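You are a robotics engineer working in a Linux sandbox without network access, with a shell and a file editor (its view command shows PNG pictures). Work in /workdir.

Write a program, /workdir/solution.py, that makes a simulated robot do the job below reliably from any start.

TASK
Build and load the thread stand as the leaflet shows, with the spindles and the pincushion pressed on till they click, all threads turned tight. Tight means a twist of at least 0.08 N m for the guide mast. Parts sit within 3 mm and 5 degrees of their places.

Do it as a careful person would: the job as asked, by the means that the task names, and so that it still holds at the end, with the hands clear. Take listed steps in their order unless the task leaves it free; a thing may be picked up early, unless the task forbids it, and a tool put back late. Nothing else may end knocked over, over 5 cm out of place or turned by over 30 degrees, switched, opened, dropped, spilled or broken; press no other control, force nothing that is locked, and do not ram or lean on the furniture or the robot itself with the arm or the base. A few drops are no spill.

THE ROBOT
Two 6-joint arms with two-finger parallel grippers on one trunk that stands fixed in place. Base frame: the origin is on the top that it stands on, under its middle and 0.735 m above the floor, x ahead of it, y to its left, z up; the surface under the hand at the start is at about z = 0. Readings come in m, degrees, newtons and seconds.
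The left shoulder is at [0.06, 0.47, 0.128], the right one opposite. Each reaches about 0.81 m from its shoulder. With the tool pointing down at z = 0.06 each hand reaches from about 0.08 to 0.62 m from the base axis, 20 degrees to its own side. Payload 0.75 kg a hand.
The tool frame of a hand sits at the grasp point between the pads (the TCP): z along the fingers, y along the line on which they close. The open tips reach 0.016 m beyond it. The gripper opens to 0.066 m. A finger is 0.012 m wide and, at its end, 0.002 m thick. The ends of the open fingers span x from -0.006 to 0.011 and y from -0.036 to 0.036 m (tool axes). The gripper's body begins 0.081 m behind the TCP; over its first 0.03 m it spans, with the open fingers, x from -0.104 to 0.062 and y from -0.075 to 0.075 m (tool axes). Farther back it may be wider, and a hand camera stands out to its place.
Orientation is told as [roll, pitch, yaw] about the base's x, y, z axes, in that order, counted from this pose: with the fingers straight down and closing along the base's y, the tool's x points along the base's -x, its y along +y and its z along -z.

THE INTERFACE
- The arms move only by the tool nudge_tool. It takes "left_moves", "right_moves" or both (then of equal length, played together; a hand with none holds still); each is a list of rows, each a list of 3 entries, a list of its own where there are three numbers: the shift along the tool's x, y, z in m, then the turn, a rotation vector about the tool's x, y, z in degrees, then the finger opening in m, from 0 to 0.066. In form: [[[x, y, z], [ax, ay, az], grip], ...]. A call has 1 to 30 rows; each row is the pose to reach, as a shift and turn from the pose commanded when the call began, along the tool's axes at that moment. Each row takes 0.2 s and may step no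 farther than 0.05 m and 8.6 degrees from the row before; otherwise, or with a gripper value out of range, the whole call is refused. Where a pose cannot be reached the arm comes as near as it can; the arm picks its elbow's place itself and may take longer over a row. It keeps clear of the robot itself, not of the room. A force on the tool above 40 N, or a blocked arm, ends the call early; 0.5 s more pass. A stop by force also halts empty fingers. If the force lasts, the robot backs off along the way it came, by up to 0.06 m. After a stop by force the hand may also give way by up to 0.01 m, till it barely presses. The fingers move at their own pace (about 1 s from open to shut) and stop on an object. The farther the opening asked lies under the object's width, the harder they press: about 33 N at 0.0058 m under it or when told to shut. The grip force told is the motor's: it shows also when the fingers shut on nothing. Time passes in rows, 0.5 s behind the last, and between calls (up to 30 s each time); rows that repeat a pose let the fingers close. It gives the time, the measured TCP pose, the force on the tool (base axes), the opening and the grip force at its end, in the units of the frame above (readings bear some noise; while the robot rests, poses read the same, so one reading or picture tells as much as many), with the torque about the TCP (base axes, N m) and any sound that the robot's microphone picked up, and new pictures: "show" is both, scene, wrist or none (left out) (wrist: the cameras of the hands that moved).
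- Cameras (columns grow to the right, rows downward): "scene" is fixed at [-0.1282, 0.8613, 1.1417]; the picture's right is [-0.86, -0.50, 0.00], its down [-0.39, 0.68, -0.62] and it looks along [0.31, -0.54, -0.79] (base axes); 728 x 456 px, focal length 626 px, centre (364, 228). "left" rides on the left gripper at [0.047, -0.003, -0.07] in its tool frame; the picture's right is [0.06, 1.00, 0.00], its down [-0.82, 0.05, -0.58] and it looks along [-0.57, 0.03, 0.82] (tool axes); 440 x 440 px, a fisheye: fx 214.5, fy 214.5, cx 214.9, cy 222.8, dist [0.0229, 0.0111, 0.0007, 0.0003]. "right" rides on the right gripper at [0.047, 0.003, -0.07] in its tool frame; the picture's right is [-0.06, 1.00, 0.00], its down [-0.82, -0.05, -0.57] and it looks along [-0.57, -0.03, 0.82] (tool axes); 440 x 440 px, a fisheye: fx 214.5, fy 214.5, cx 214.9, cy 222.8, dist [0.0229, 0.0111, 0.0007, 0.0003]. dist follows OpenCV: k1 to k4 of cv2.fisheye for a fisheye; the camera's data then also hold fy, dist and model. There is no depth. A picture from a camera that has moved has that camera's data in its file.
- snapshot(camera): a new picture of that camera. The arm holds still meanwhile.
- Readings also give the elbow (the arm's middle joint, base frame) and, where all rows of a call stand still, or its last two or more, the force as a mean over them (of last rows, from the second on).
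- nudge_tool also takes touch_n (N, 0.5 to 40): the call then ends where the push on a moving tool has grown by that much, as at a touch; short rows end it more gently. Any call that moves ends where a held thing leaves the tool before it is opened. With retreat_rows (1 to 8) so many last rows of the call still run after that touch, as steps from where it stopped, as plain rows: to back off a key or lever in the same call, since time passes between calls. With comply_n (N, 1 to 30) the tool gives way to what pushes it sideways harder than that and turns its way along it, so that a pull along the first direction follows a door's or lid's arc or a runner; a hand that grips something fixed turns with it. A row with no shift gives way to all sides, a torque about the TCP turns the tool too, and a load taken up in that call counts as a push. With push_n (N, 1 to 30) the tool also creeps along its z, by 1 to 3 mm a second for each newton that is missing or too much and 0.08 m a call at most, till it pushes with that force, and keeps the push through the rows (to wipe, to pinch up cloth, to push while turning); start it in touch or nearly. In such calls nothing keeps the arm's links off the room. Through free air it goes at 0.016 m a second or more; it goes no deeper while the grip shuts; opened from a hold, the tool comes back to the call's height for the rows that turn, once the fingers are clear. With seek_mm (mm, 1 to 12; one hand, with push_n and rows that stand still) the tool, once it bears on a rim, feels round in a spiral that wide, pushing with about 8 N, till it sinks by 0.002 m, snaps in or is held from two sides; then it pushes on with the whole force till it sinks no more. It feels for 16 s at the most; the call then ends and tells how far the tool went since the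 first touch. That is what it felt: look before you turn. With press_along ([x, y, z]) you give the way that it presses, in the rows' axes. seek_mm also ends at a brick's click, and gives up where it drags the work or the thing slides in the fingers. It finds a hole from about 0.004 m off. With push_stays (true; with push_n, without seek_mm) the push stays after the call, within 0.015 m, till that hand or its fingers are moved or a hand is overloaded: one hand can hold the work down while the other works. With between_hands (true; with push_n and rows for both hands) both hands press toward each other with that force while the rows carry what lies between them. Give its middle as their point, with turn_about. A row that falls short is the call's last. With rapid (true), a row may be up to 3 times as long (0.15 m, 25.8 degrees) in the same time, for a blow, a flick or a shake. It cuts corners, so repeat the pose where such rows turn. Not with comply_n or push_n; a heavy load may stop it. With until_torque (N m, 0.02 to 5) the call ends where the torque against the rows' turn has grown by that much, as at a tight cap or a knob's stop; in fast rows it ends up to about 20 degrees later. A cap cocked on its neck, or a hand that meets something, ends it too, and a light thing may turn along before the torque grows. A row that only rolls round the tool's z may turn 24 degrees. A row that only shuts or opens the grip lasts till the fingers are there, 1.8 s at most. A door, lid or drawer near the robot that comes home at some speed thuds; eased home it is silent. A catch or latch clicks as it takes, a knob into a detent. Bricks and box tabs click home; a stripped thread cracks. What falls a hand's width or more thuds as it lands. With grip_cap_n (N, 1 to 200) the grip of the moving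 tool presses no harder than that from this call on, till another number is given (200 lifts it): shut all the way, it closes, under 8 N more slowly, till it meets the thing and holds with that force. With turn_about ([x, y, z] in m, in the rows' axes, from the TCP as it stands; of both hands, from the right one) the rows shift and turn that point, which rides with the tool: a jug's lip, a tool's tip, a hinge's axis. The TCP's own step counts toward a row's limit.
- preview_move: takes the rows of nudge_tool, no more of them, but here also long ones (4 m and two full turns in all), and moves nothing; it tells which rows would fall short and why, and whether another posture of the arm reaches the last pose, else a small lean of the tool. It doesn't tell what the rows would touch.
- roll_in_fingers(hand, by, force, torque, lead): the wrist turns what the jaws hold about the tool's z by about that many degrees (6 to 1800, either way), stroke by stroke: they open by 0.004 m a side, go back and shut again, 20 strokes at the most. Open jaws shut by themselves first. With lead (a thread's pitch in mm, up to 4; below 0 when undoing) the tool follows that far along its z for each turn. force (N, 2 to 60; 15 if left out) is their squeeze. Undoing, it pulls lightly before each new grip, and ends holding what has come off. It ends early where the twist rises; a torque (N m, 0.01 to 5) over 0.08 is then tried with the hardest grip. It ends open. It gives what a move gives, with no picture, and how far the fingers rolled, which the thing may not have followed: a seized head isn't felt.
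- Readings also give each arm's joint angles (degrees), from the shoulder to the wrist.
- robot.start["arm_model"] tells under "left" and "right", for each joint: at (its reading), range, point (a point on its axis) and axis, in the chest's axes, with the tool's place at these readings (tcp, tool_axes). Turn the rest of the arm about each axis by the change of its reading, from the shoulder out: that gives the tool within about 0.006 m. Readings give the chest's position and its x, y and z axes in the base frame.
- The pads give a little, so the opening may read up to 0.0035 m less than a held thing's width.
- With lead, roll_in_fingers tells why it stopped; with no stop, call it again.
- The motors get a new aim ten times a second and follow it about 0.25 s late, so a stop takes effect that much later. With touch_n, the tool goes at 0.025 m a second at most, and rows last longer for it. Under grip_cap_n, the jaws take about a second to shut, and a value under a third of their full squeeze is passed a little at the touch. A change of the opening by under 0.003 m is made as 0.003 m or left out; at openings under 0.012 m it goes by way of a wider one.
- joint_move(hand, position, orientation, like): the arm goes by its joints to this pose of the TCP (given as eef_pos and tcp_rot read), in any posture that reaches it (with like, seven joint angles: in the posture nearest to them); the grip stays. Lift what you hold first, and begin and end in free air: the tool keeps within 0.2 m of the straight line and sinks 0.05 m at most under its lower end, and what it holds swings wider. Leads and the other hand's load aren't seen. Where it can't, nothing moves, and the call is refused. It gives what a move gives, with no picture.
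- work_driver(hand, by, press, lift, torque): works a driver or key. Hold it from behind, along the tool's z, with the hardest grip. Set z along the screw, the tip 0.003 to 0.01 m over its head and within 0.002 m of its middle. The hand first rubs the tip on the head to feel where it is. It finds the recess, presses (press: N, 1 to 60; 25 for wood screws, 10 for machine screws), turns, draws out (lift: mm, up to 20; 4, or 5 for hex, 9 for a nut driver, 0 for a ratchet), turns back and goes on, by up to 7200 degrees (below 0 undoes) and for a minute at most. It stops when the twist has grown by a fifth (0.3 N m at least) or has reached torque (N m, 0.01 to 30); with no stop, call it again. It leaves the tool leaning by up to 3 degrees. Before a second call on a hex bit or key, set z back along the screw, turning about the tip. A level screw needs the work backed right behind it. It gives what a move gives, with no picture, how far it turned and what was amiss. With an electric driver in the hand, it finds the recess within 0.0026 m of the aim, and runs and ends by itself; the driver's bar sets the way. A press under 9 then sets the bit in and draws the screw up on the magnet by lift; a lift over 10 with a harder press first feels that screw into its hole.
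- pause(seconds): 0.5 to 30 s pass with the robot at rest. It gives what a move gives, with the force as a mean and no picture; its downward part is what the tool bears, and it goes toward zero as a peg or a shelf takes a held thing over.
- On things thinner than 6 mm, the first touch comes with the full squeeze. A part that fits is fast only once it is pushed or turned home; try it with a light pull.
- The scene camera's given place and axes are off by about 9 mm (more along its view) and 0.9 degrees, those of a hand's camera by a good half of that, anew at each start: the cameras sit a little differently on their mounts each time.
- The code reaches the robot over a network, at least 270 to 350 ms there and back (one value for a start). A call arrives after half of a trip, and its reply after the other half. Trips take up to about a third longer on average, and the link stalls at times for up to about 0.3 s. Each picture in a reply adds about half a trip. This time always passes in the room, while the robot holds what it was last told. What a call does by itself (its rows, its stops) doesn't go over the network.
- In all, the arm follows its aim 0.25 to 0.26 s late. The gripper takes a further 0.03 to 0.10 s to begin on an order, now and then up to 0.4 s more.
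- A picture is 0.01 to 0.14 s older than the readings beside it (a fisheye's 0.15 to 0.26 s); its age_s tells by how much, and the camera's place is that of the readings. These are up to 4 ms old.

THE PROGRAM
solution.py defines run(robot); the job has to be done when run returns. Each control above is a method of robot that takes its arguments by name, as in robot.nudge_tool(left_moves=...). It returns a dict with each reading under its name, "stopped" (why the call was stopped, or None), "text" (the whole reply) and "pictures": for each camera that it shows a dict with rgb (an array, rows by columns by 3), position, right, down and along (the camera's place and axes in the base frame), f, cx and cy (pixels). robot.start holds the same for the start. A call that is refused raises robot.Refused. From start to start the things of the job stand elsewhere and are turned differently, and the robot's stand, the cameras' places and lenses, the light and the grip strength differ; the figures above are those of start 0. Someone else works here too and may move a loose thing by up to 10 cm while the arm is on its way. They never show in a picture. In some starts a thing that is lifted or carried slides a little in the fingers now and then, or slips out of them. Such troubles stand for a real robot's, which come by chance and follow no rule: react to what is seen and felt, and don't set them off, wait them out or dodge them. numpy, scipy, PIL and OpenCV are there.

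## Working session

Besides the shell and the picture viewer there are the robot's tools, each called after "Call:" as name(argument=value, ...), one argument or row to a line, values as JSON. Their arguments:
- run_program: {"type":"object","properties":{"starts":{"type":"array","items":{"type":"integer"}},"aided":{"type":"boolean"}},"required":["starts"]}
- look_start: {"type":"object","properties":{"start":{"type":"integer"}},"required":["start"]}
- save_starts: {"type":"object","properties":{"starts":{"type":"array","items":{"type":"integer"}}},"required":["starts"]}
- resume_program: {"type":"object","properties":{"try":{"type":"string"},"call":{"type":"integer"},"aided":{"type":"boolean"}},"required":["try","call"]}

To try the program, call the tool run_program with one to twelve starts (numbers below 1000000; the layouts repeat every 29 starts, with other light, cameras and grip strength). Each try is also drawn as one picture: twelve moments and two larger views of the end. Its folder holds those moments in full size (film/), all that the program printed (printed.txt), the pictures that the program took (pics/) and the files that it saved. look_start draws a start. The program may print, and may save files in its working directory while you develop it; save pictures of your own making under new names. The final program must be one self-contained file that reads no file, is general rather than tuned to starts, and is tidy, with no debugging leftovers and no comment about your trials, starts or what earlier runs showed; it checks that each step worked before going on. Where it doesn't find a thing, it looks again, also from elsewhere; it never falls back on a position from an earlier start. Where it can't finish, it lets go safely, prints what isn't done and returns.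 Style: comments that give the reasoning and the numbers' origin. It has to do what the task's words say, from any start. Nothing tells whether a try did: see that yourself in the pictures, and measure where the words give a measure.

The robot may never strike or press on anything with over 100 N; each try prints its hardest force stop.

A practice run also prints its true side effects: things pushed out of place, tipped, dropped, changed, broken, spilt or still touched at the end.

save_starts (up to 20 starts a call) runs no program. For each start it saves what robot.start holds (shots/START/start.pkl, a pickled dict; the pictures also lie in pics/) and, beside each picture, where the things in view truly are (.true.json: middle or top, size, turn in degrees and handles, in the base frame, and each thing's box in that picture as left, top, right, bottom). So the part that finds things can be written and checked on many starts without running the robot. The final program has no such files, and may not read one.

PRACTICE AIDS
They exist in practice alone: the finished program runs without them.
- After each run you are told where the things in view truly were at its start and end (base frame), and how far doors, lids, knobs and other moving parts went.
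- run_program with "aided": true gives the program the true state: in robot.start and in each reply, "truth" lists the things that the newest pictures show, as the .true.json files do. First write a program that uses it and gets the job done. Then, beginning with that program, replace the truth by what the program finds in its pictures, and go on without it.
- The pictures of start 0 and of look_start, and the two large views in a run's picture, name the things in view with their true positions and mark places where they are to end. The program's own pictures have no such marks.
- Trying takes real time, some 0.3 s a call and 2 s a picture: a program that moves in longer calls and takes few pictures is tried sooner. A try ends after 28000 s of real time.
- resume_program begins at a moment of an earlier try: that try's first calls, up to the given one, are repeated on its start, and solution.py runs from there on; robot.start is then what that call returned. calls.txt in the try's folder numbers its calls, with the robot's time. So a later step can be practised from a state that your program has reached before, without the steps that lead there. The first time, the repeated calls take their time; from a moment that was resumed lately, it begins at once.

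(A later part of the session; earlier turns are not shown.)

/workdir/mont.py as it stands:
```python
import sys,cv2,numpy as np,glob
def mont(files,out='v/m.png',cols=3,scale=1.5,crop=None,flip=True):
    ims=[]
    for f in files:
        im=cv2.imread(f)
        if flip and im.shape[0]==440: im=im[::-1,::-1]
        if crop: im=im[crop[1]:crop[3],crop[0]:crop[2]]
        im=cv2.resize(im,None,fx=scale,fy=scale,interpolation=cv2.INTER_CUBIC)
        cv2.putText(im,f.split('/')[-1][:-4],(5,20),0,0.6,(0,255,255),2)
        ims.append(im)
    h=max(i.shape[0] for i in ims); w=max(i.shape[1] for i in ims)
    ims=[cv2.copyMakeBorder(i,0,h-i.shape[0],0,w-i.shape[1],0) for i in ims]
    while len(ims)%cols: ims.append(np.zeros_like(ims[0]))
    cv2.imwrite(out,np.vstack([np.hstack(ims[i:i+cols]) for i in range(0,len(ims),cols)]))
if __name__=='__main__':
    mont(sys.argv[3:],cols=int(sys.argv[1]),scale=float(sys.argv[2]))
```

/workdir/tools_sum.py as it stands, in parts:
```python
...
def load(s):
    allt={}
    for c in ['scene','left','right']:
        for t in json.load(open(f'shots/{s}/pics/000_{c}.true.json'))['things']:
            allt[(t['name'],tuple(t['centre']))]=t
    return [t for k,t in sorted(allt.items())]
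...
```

View /workdir/v/m.png

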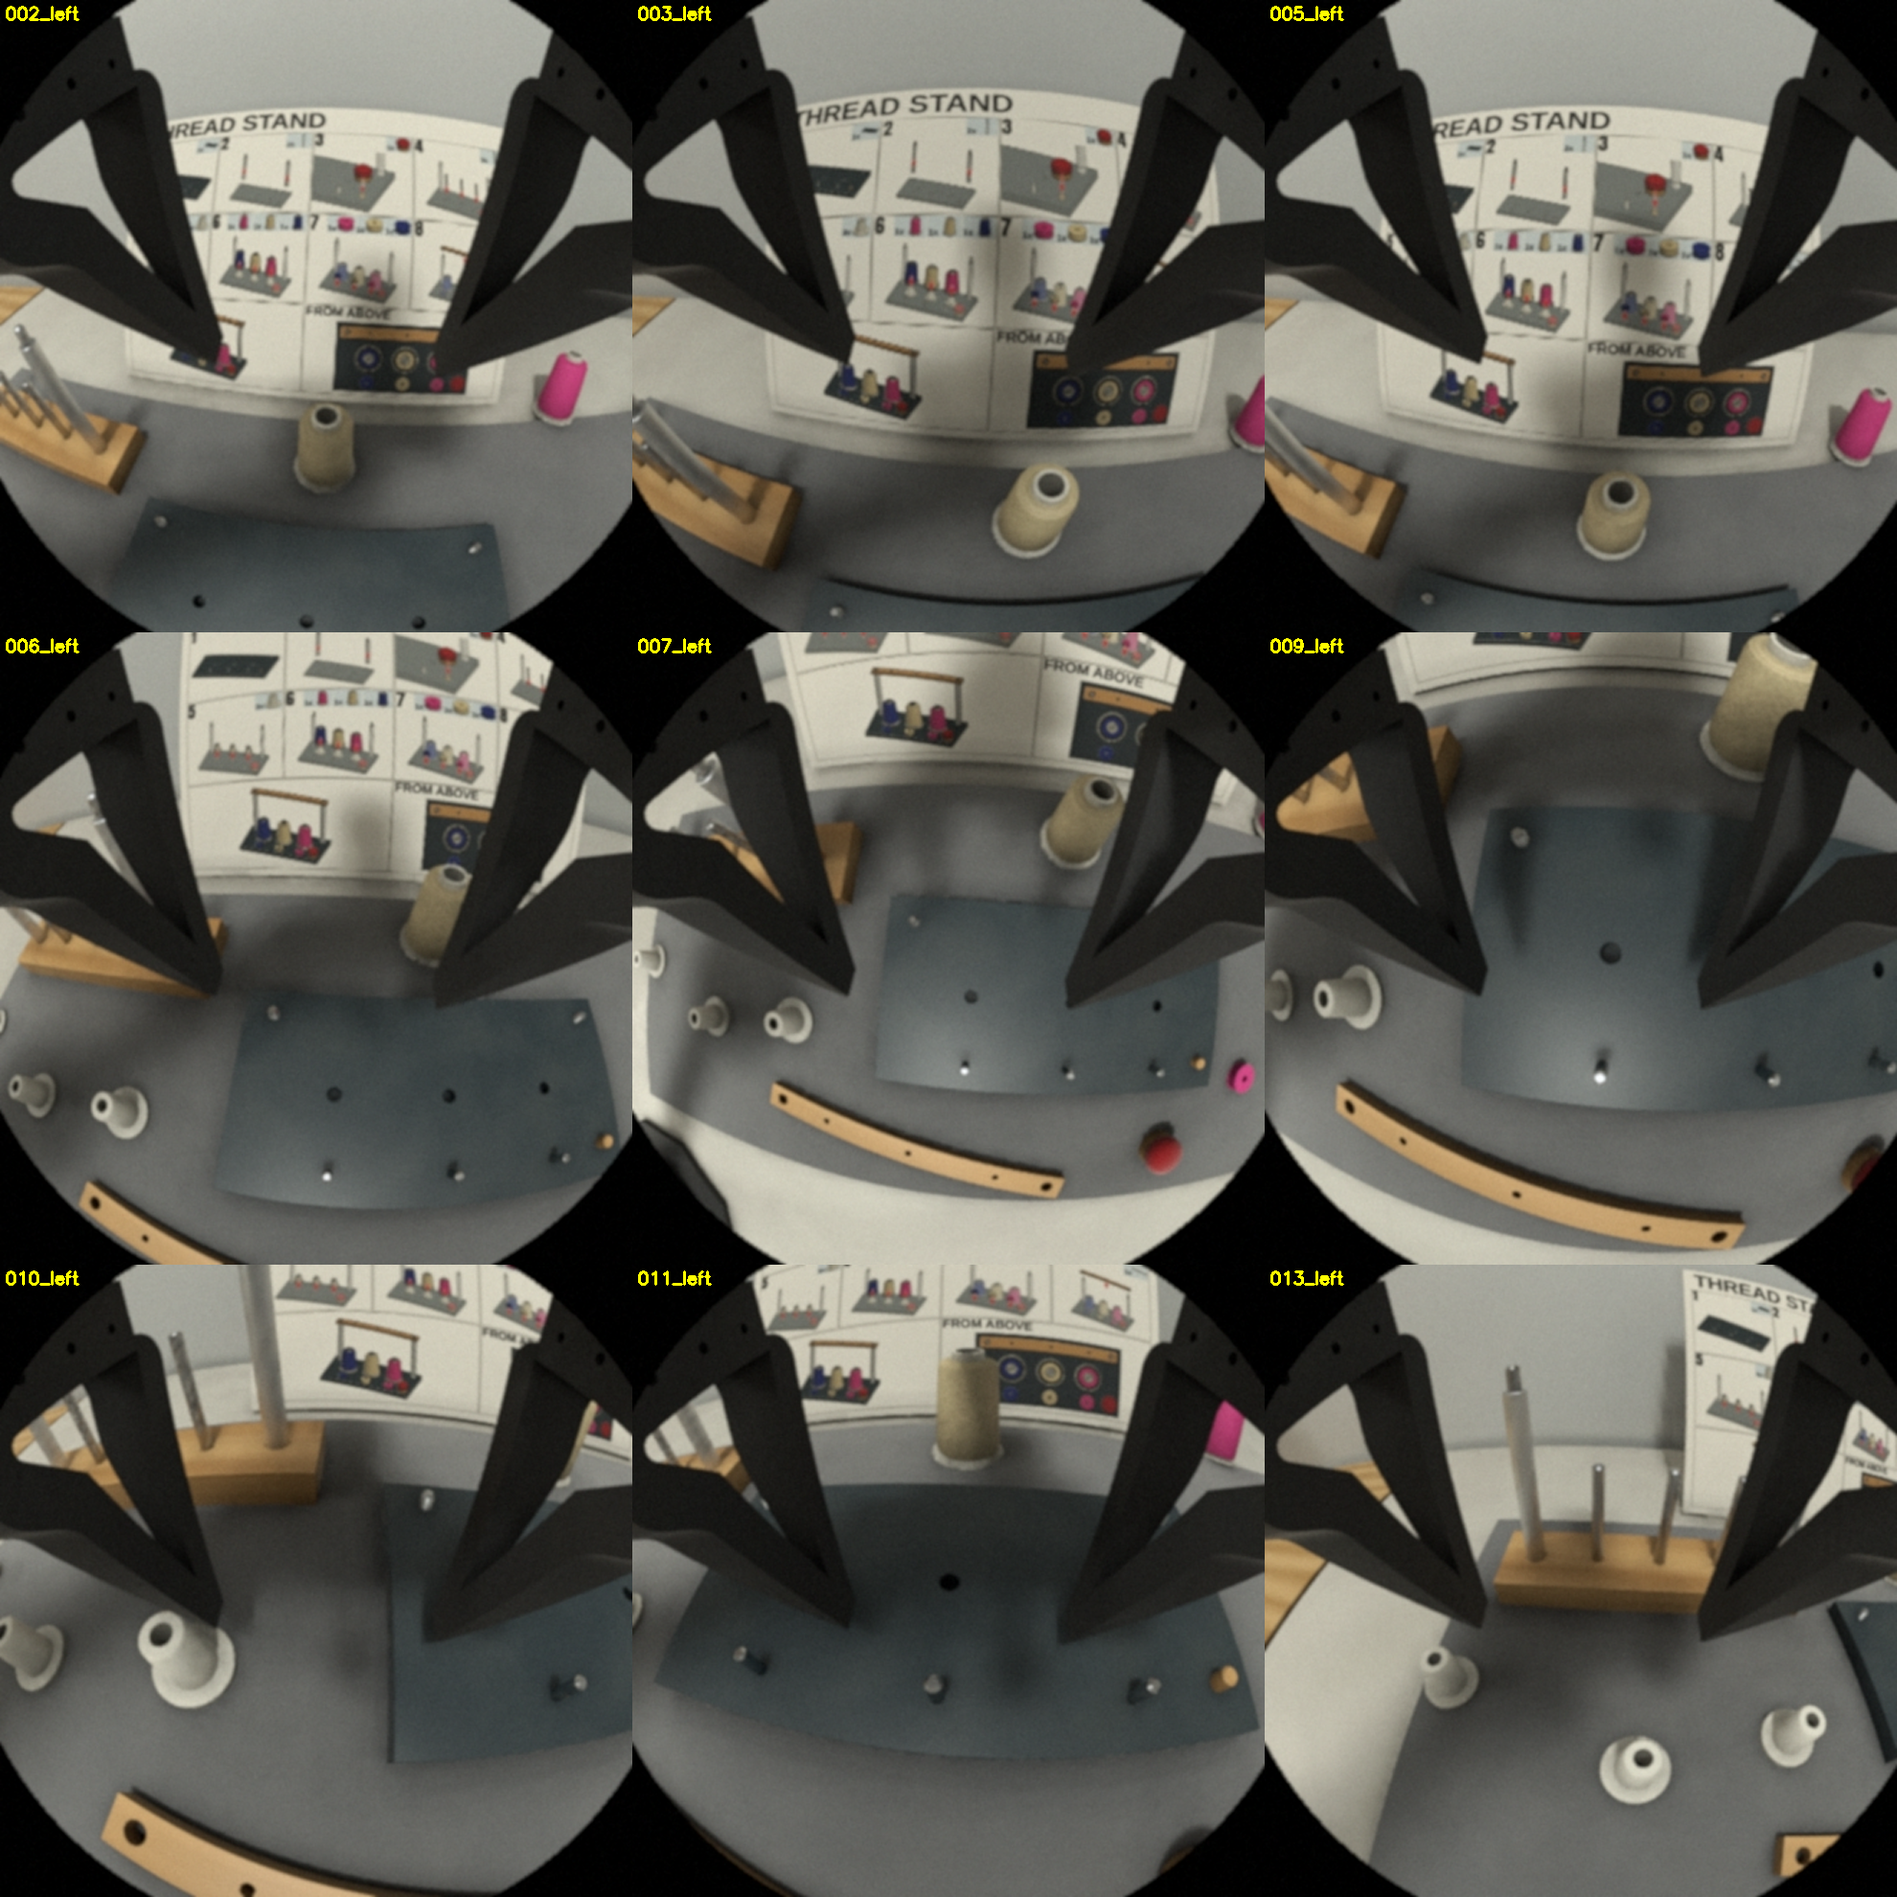

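```bash
cd /workdir; cat > geo.py <<'E'
import numpy as np, cv2
from scipy.spatial.transform import Rotation as Rot
R0=np.diag([-1.,1,-1])
def rot(rpy): return Rot.from_euler('xyz',rpy,degrees=True).as_matrix()@R0
def rv(v): return cv2.Rodrigues(np.asarray(v,float).reshape(3,1))[0]
def logr(R): return Rot.from_matrix(R).as_rotvec()
def T(R=np.eye(3),p=(0,0,0)):
    M=np.eye(4); M[:3,:3]=R; M[:3,3]=p; return M
def inv(M): return T(M[:3,:3].T,-M[:3,:3].T@M[:3,3])
def app(M,P): return np.asarray(P)@M[:3,:3].T+M[:3,3]
def campose(p):
    R=np.c_[p['right'],p['down'],p['along']]; u,s,v=np.linalg.svd(R); return T(u@v,p['position'])
def proj(p,Pc):
    Pc=np.asarray(Pc,float)
    if p.get('model')!='fisheye':
        return Pc[...,:2]/Pc[...,2:]*p['f']+[p['cx'],p['cy']]
    r=np.hypot(Pc[...,0],Pc[...,1])+1e-12; th=np.arctan2(r,Pc[...,2]); k=p['dist']; t2=th*th
    d=th*(1+t2*(k[0]+t2*(k[1]+t2*(k[2]+t2*k[3]))))/r
    return np.stack([Pc[...,0]*d*p['f']+p['cx'],Pc[...,1]*d*p['fy']+p['cy']],-1)
def ray(p,uv):
    uv=np.asarray(uv,float); x=(uv[...,0]-p['cx'])/p['f']; y=(uv[...,1]-p['cy'])/p.get('fy',p['f'])
    if p.get('model')!='fisheye':
        v=np.stack([x,y,np.ones_like(x)],-1); return v/np.linalg.norm(v,axis=-1,keepdims=True)
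    d=np.hypot(x,y)+1e-12; th=d.copy(); k=p['dist']
    for _ in range(8):
        t2=th*th; th=d/(1+t2*(k[0]+t2*(k[1]+t2*(k[2]+t2*k[3]))))
    s=np.sin(th)/d
    return np.stack([x*s,y*s,np.cos(th)],-1)
E
python3 - <<'E'
import pickle,numpy as np
from geo import *
np.set_printoptions(precision=4,suppress=True,linewidth=200)
for s in range(12):
    d=pickle.load(open(f'shots/{s}/start.pkl','rb'))
    for h in ['left','right']:
        p=d['pictures'][h]; Tt=T(rot(d[h+'_tcp_rot']),d[h+'_eef_pos']); M=inv(Tt)@campose(p)
        print(s,h,M[:3,3],np.degrees(logr(M[:3,:3])).round(1),p['f'],p['fy'],p['cx'],p['cy'],p['dist'],p['rgb'].shape)
    p=d['pictures']['scene']; print('   scene',p['position'],p['f'],p['rgb'].shape)
E
python3 -c "
from mont import *
mont(['runs/004_start10/pics/0%s_left.png'%i for i in ['10','11']],cols=1,scale=4,crop=(0,130,440,360))"
```

```text
0 left [ 0.0483 -0.0029 -0.0692] [-28.3 -26.5  83.5] 214.5 214.5 214.9 222.8 [0.0229 0.0111 0.0007 0.0003] (440, 440, 3)
0 right [ 0.0465  0.0021 -0.0692] [-27.  -28.6  90.1] 214.5 214.5 214.9 222.8 [0.0229 0.0111 0.0007 0.0003] (440, 440, 3)
   scene [-0.1282  0.8613  1.1417] 626.4 (456, 728, 3)
1 left [ 0.0472 -0.0021 -0.0689] [-28.1 -26.3  83.6] 214.5 214.5 214.9 222.8 [0.0229 0.0111 0.0007 0.0003] (440, 440, 3)
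1 right [ 0.0478  0.0017 -0.0692] [-26.8 -28.4  90.2] 214.5 214.5 214.9 222.8 [0.0229 0.0111 0.0007 0.0003] (440, 440, 3)
   scene [-0.159   0.9513  1.5051] 626.4 (456, 728, 3)
2 left [ 0.0488 -0.0029 -0.0678] [-28.2 -26.3  83.7] 214.5 214.5 214.9 222.8 [0.0229 0.0111 0.0007 0.0003] (440, 440, 3)
2 right [ 0.0479  0.0032 -0.0694] [-26.9 -28.5  90.3] 214.5 214.5 214.9 222.8 [0.0229 0.0111 0.0007 0.0003] (440, 440, 3)
   scene [-0.0613  0.4792  0.859 ] 489.3 (456, 728, 3)
3 left [ 0.0477 -0.0024 -0.0693] [-28.  -26.5  83.6] 214.5 214.5 214.9 222.8 [0.0229 0.0111 0.0007 0.0003] (440, 440, 3)
3 right [ 0.0451  0.0017 -0.0658] [-26.8 -28.6  90.1] 214.5 214.5 214.9 222.8 [0.0229 0.0111 0.0007 0.0003] (440, 440, 3)
   scene [-0.3828  1.1473  1.2393] 626.4 (456, 728, 3)
4 left [ 0.0478 -0.0026 -0.0694] [-28.  -26.3  83.7] 214.5 214.5 214.9 222.8 [0.0229 0.0111 0.0007 0.0003] (440, 440, 3)
4 right [ 0.0469  0.0023 -0.0695] [-26.8 -28.4  90.3] 214.5 214.5 214.9 222.8 [0.0229 0.0111 0.0007 0.0003] (440, 440, 3)
   scene [-0.0651  0.8305  1.1575] 626.4 (456, 728, 3)
5 left [ 0.0475 -0.0034 -0.069 ] [-28.  -26.5  83.6] 214.5 214.5 214.9 222.8 [0.0229 0.0111 0.0007 0.0003] (440, 440, 3)
5 right [ 0.0462  0.0032 -0.0695] [-26.7 -28.6  90.2] 214.5 214.5 214.9 222.8 [0.0229 0.0111 0.0007 0.0003] (440, 440, 3)
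   scene [-0.2694  0.7322  1.1398] 626.4 (456, 728, 3)
6 left [ 0.0471 -0.0021 -0.0689] [-28.2 -26.5  83.6] 214.5 214.5 214.9 222.8 [0.0229 0.0111 0.0007 0.0003] (440, 440, 3)
6 right [ 0.0478  0.0019 -0.0688] [-27.  -28.6  90.2] 214.5 214.5 214.9 222.8 [0.0229 0.0111 0.0007 0.0003] (440, 440, 3)
   scene [-0.1358  0.5748  0.8002] 588.7 (456, 728, 3)
7 left [ 0.0469 -0.0026 -0.0695] [-28.  -26.5  83.6] 214.5 214.5 214.9 222.8 [0.0229 0.0111 0.0007 0.0003] (440, 440, 3)
7 right [ 0.0479  0.0029 -0.0692] [-26.7 -28.6  90.2] 214.5 214.5 214.9 222.8 [0.0229 0.0111 0.0007 0.0003] (440, 440, 3)
   scene [-0.0118  0.526   0.8292] 531.0 (456, 728, 3)
8 left [ 0.0479 -0.0028 -0.069 ] [-28.  -26.4  83.6] 214.5 214.5 214.9 222.8 [0.0229 0.0111 0.0007 0.0003] (440, 440, 3)
8 right [ 0.0463  0.002  -0.0691] [-26.8 -28.5  90.2] 214.5 214.5 214.9 222.8 [0.0229 0.0111 0.0007 0.0003] (440, 440, 3)
   scene [-0.221   0.959   1.4363] 626.4 (456, 728, 3)
9 left [ 0.0475 -0.0035 -0.0691] [-28.2 -26.4  83.7] 214.5 214.5 214.9 222.8 [0.0229 0.0111 0.0007 0.0003] (440, 440, 3)
9 right [ 0.0464  0.0035 -0.0689] [-26.9 -28.5  90.2] 214.5 214.5 214.9 222.8 [0.0229 0.0111 0.0007 0.0003] (440, 440, 3)
   scene [0.0155 0.6396 0.818 ] 516.6 (456, 728, 3)
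10 left [ 0.0467 -0.0029 -0.0694] [-28.  -26.4  83.6] 214.5 214.5 214.9 222.8 [0.0229 0.0111 0.0007 0.0003] (440, 440, 3)
10 right [ 0.0478  0.0034 -0.0693] [-26.9 -28.6  90.2] 214.5 214.5 214.9 222.8 [0.0229 0.0111 0.0007 0.0003] (440, 440, 3)
   scene [-0.1542  0.8332  1.0989] 626.4 (456, 728, 3)
11 left [ 0.0477 -0.0032 -0.0694] [-28.1 -26.5  83.7] 214.5 214.5 214.9 222.8 [0.0229 0.0111 0.0007 0.0003] (440, 440, 3)
11 right [ 0.0467  0.0027 -0.0694] [-26.9 -28.6  90.3] 214.5 214.5 214.9 222.8 [0.0229 0.0111 0.0007 0.0003] (440, 440, 3)
   scene [-0.0636  0.8577  1.0044] 626.4 (456, 728, 3)
```

View /workdir/v/m.png

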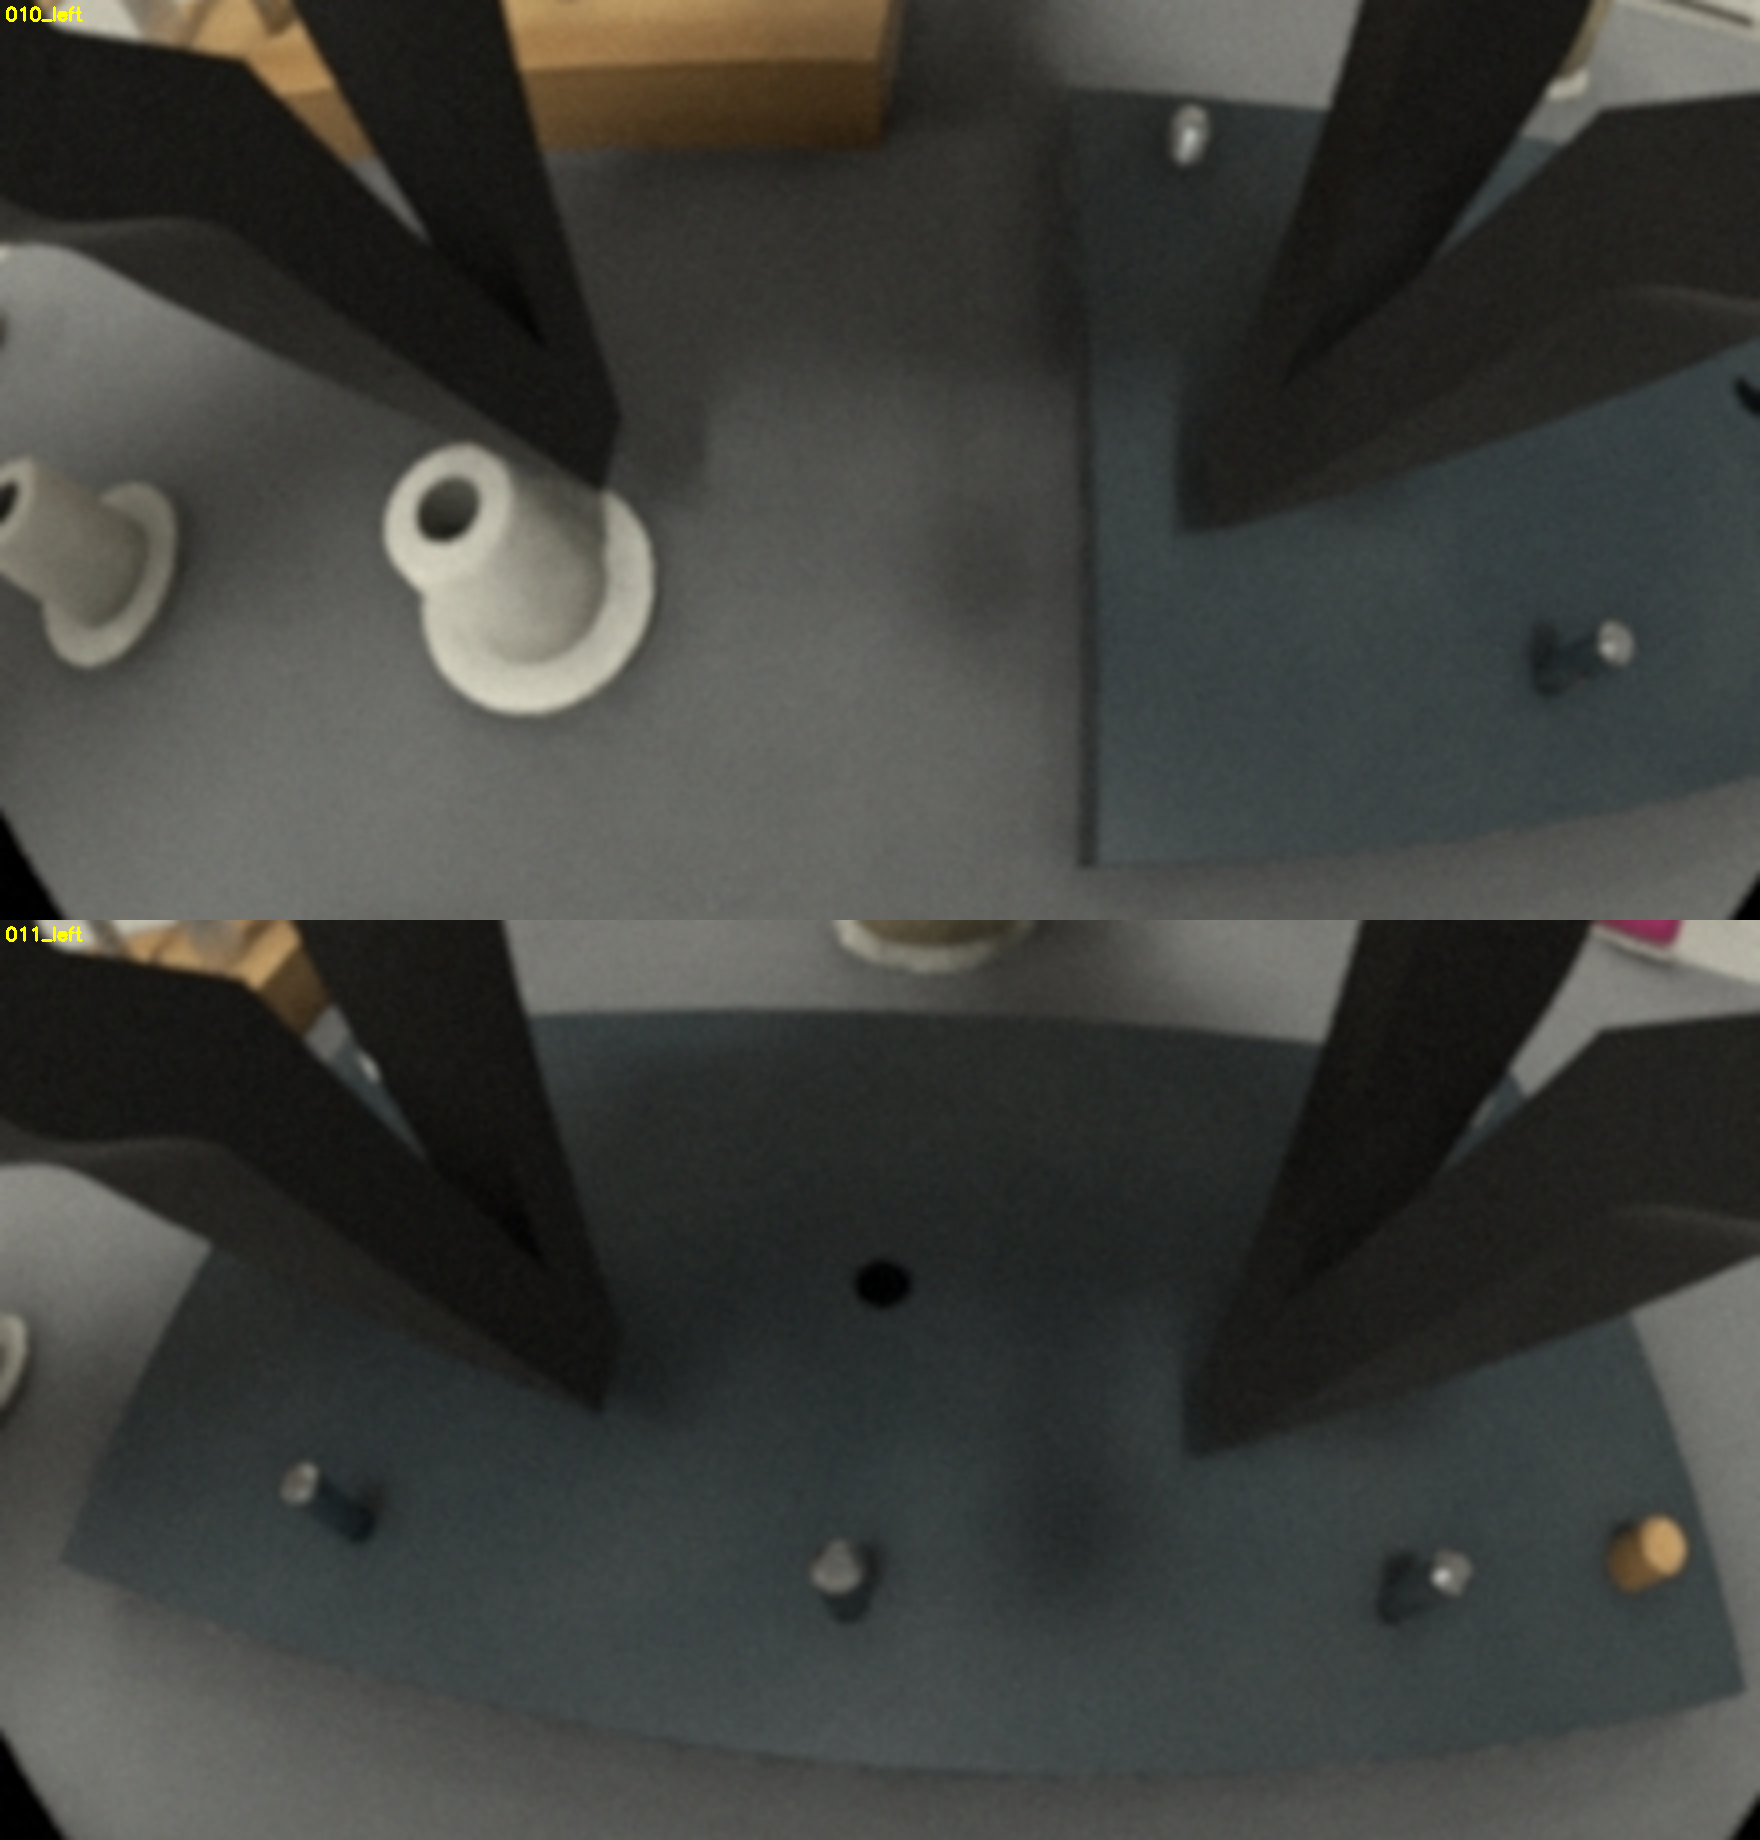

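```bash
cd /workdir; python3 - <<'E'
import pickle,numpy as np,json,cv2
from geo import *
from scipy.optimize import least_squares
np.set_printoptions(precision=1,suppress=True,linewidth=200)
ims=[]
for s in range(12):
    d=pickle.load(open(f'shots/{s}/start.pkl','rb'))
    for h in ['left','right']:
        p=d['pictures'][h]; C=campose(p); Tt=T(rot(d[h+'_tcp_rot']),d[h+'_eef_pos'])
        th=[t for t in json.load(open(f'shots/{s}/pics/000_{h}.true.json'))['things'] if 'box' in t and t['name'] in('large metal bobbin','cone holder','quilting thread cone','steel spindle')]
        P=np.array([t['centre'] for t in th]); uv=np.array([[(t['box'][0]+t['box'][2])/2,(t['box'][1]+t['box'][3])/2] for t in th])
        e=proj(p,app(inv(C),P))-uv
        print(s,h,len(th),np.abs(e).mean(0), e.mean(0))
    if s<4:
        for h in ['left','right']:
            p=d['pictures'][h]; C=campose(p); im=p['rgb'].copy()
            for t in json.load(open(f'shots/{s}/pics/000_{h}.true.json'))['things']:
                uv=proj(p,app(inv(C),t['centre'])); cv2.circle(im,tuple(np.int32(uv)),2,(0,255,0),-1)
                if 'box' in t: cv2.rectangle(im,tuple(t['box'][:2]),tuple(t['box'][2:]),(255,255,0),1)
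            Tt=T(rot(d[h+'_tcp_rot']),d[h+'_eef_pos'])
            for q in [(x,y,.016) for x in(-.006,.011) for y in(-.033,.033)]+[(0,0,0)]:
                uv=proj(p,app(inv(C)@Tt,q)); cv2.circle(im,tuple(np.int32(uv)),2,(255,0,0),-1)
            ims.append(im)
cv2.imwrite('v/m.png',np.vstack([np.hstack(ims[0::2]),np.hstack(ims[1::2])])[:,:,::-1])
E
```

```text
0 left 11 [5.1 5.6] [-4.8  3.5]
0 right 11 [2.6 9.7] [-0.   5.8]
1 left 7 [11.5 10.7] [-11.5   2. ]
1 right 9 [3.2 8.1] [2.2 2.6]
2 left 7 [6.8 8.1] [3.7 7.8]
2 right 11 [8.5 8.8] [8.5 4.4]
3 left 7 [ 4.6 12. ] [ 3.4 12. ]
3 right 10 [6.4 5.1] [4.2 3.1]
4 left 8 [5.6 5.1] [ 4.6 -2.3]
4 right 11 [11.8  4.7] [-11.8   4.5]
5 left 7 [ 4.2 14.8] [-3.7 12.7]
5 right 9 [3.8 3.7] [-0.6 -1. ]
6 left 7 [6.3 9.1] [5.8 9.1]
6 right 11 [6.3 3.2] [6.3 2.3]
7 left 8 [6.1 3.9] [-6.1 -1.8]
7 right 11 [3.1 6.4] [-2.3 -1.1]
8 left 9 [12.2  6.4] [-12.2  -3.2]
8 right 12 [10.1  6.2] [10.1  5. ]
9 left 7 [9.  6.3] [-9.  -6.3]
9 right 10 [6.  6.2] [-6.   3.3]
10 left 8 [4.6 8.5] [4.6 8.5]
10 right 7 [3.3 8.4] [ 0.2 -3.3]
11 left 7 [12.2  7.4] [12.2  4.4]
11 right 11 [10.4  6.8] [10.4 -6.7]
```

View /workdir/v/m.png

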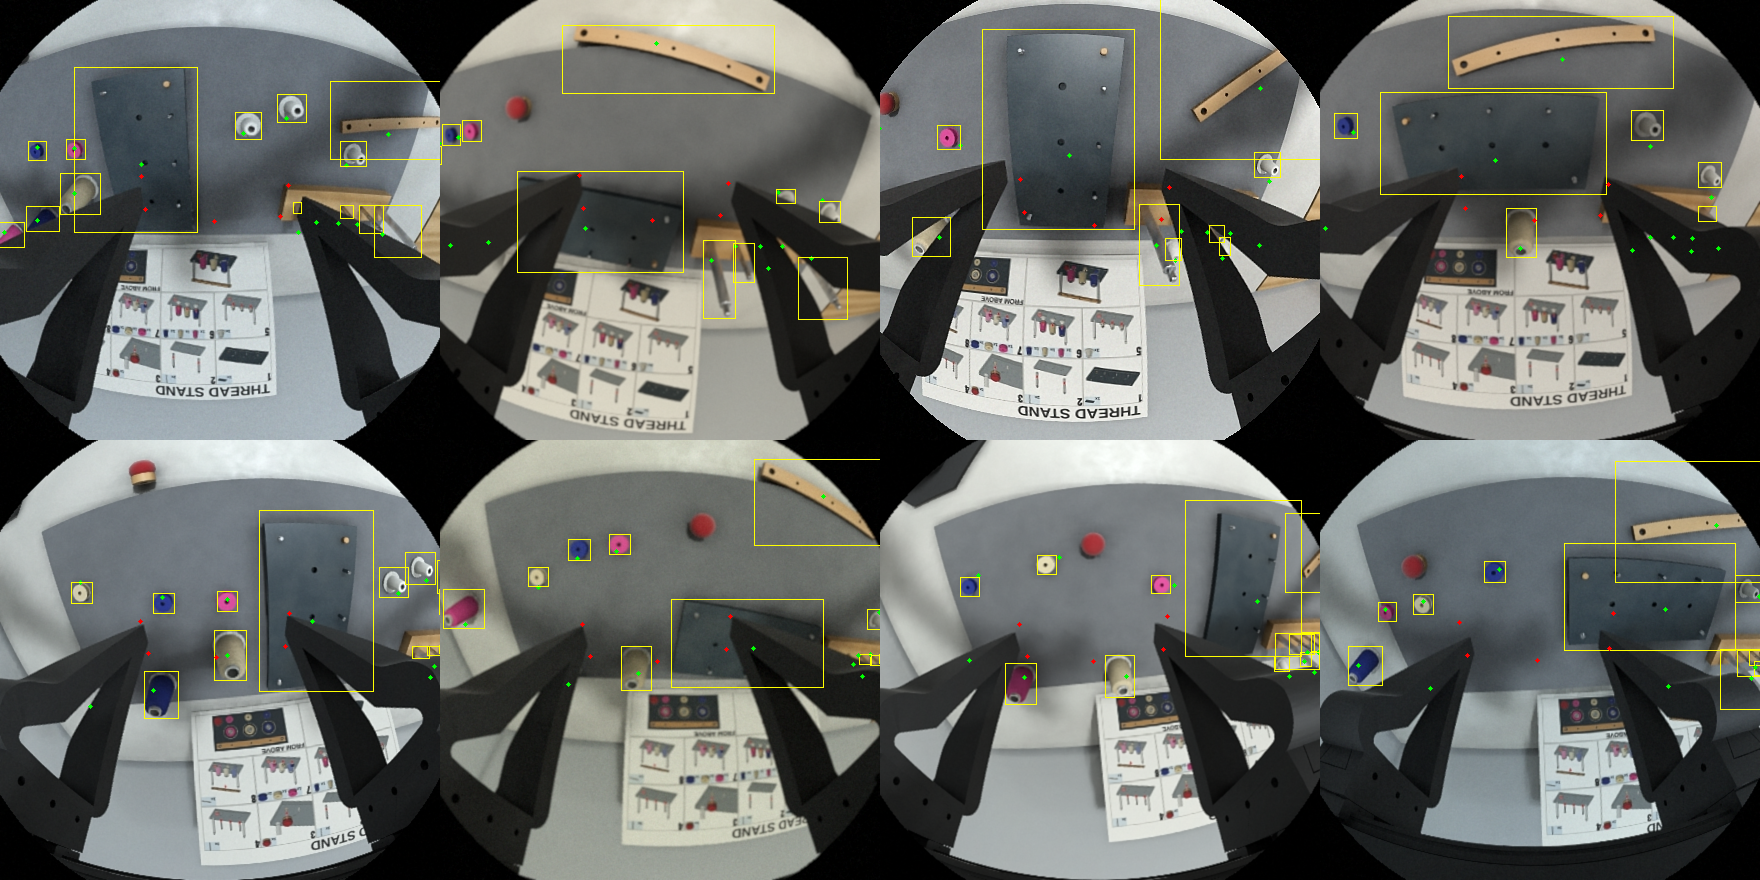

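```bash
cd /workdir; cat >> geo.py <<'E'
SH={'left':np.array([.06,.47,.128]),'right':np.array([.06,-.47,.128])}
def reach_margin(h,p,R):
    w=np.array(p)-R[:,2]*.2-SH[h]; d=np.linalg.norm(w); U=np.hypot(.3,.06)
    if d>.603: return -1
    el=np.degrees(np.arccos((d*d-U*U-.09)/(2*U*.3))); a=np.degrees(np.arctan2(np.hypot(w[0],w[1]),w[2]))
    b=np.degrees(np.arccos((d*d+U*U-.09)/(2*U*d))); q2=a-b-11.31; q4=el+11.31
    az=np.arctan2(w[1],w[0]); f=np.radians(q2+q4); fd=np.array([np.cos(az)*np.sin(f),np.sin(az)*np.sin(f),np.cos(f)])
    q6=np.degrees(np.arccos(fd@R[:,2]))
    return min(q4-24,70-q2,122-q6,q6-15)
E
cat > solution.py <<'E'
import numpy as np, pickle, time, os, sys
sys.path.insert(0,'/workdir')
from geo import *
LOG=[]
class A:
    def __init__(s,robot):
        s.r=robot; s.last=robot.start
        s.cmd={h:[np.array(robot.start[h+'_eef_pos']),rot([0,0,0])] for h in('left','right')}
        s.g={'left':.066,'right':.066}
    def go(s,h,p,R,show='wrist',step=.03,**k):
        p0,Rc=s.cmd[h]; d=Rc.T@(np.array(p)-p0); r_=np.degrees(logr(Rc.T@R))
        n=int(max(1,np.ceil(np.linalg.norm(d)/step),np.ceil(np.linalg.norm(r_)/7)))
        rows=[[list(d*(i+1)/n),list(r_*(i+1)/n),s.g[h]] for i in range(n)]
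        rows+= [rows[-1]]*3
        r=s.r.nudge_tool(**{h+'_moves':rows[:30]},show=show,**k)
        s.cmd[h]=[np.array(p,float),R]; LOG.append((h,T(R,p),r))
        if r['stopped'] or 'reach' in r['text']: print(r['text'])
        return r
def run(robot):
    t=time.time()
    a=A(robot); rng=np.random.default_rng(int(robot.start['left_eef_pos'][1]*1e4))
    a.go('right',[.25,-.35,.25],rot([0,0,0]),show='none')
    for h,sg in(('left',1),('right',-1)):
        n=0
        while n<22:
            p=np.array([rng.uniform(.22,.45),sg*rng.uniform(-.08,.3),rng.uniform(.1,.25)])
            if p[2]<.22 and (p[0]>.33 and p[1]>0.05): continue
            R=rot([0,rng.uniform(-30,25),rng.uniform(-70,30)*sg]); R=R@rv([0,0,np.radians(rng.uniform(-50,50))])
            if reach_margin(h,p,R)<0: continue
            cam=p+R@[.047,0,-.07]; along=R@[-.57,0,.82]; v=np.array([.39,.03,.02])-cam
            if along@v/np.linalg.norm(v)<.75: continue
            a.go(h,p,R); n+=1
        p=[.2,sg*.2,.12]
        a.go(h,[.2,sg*.2,.22],rot([0,20,0]),show='none')
        for g in(.066,.045,.025,.0):
            a.g[h]=g; a.go(h,p,rot([0,40,0]),show='none'); a.go(h,p,rot([0,40,0]))
        a.g[h]=.066
        a.go(h,[.25,sg*.35,.25],rot([0,0,0]),show='none')
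    pickle.dump((robot.start,LOG),open('log.pkl','wb')); print(time.time()-t)
E
```

```text
(no output)
```

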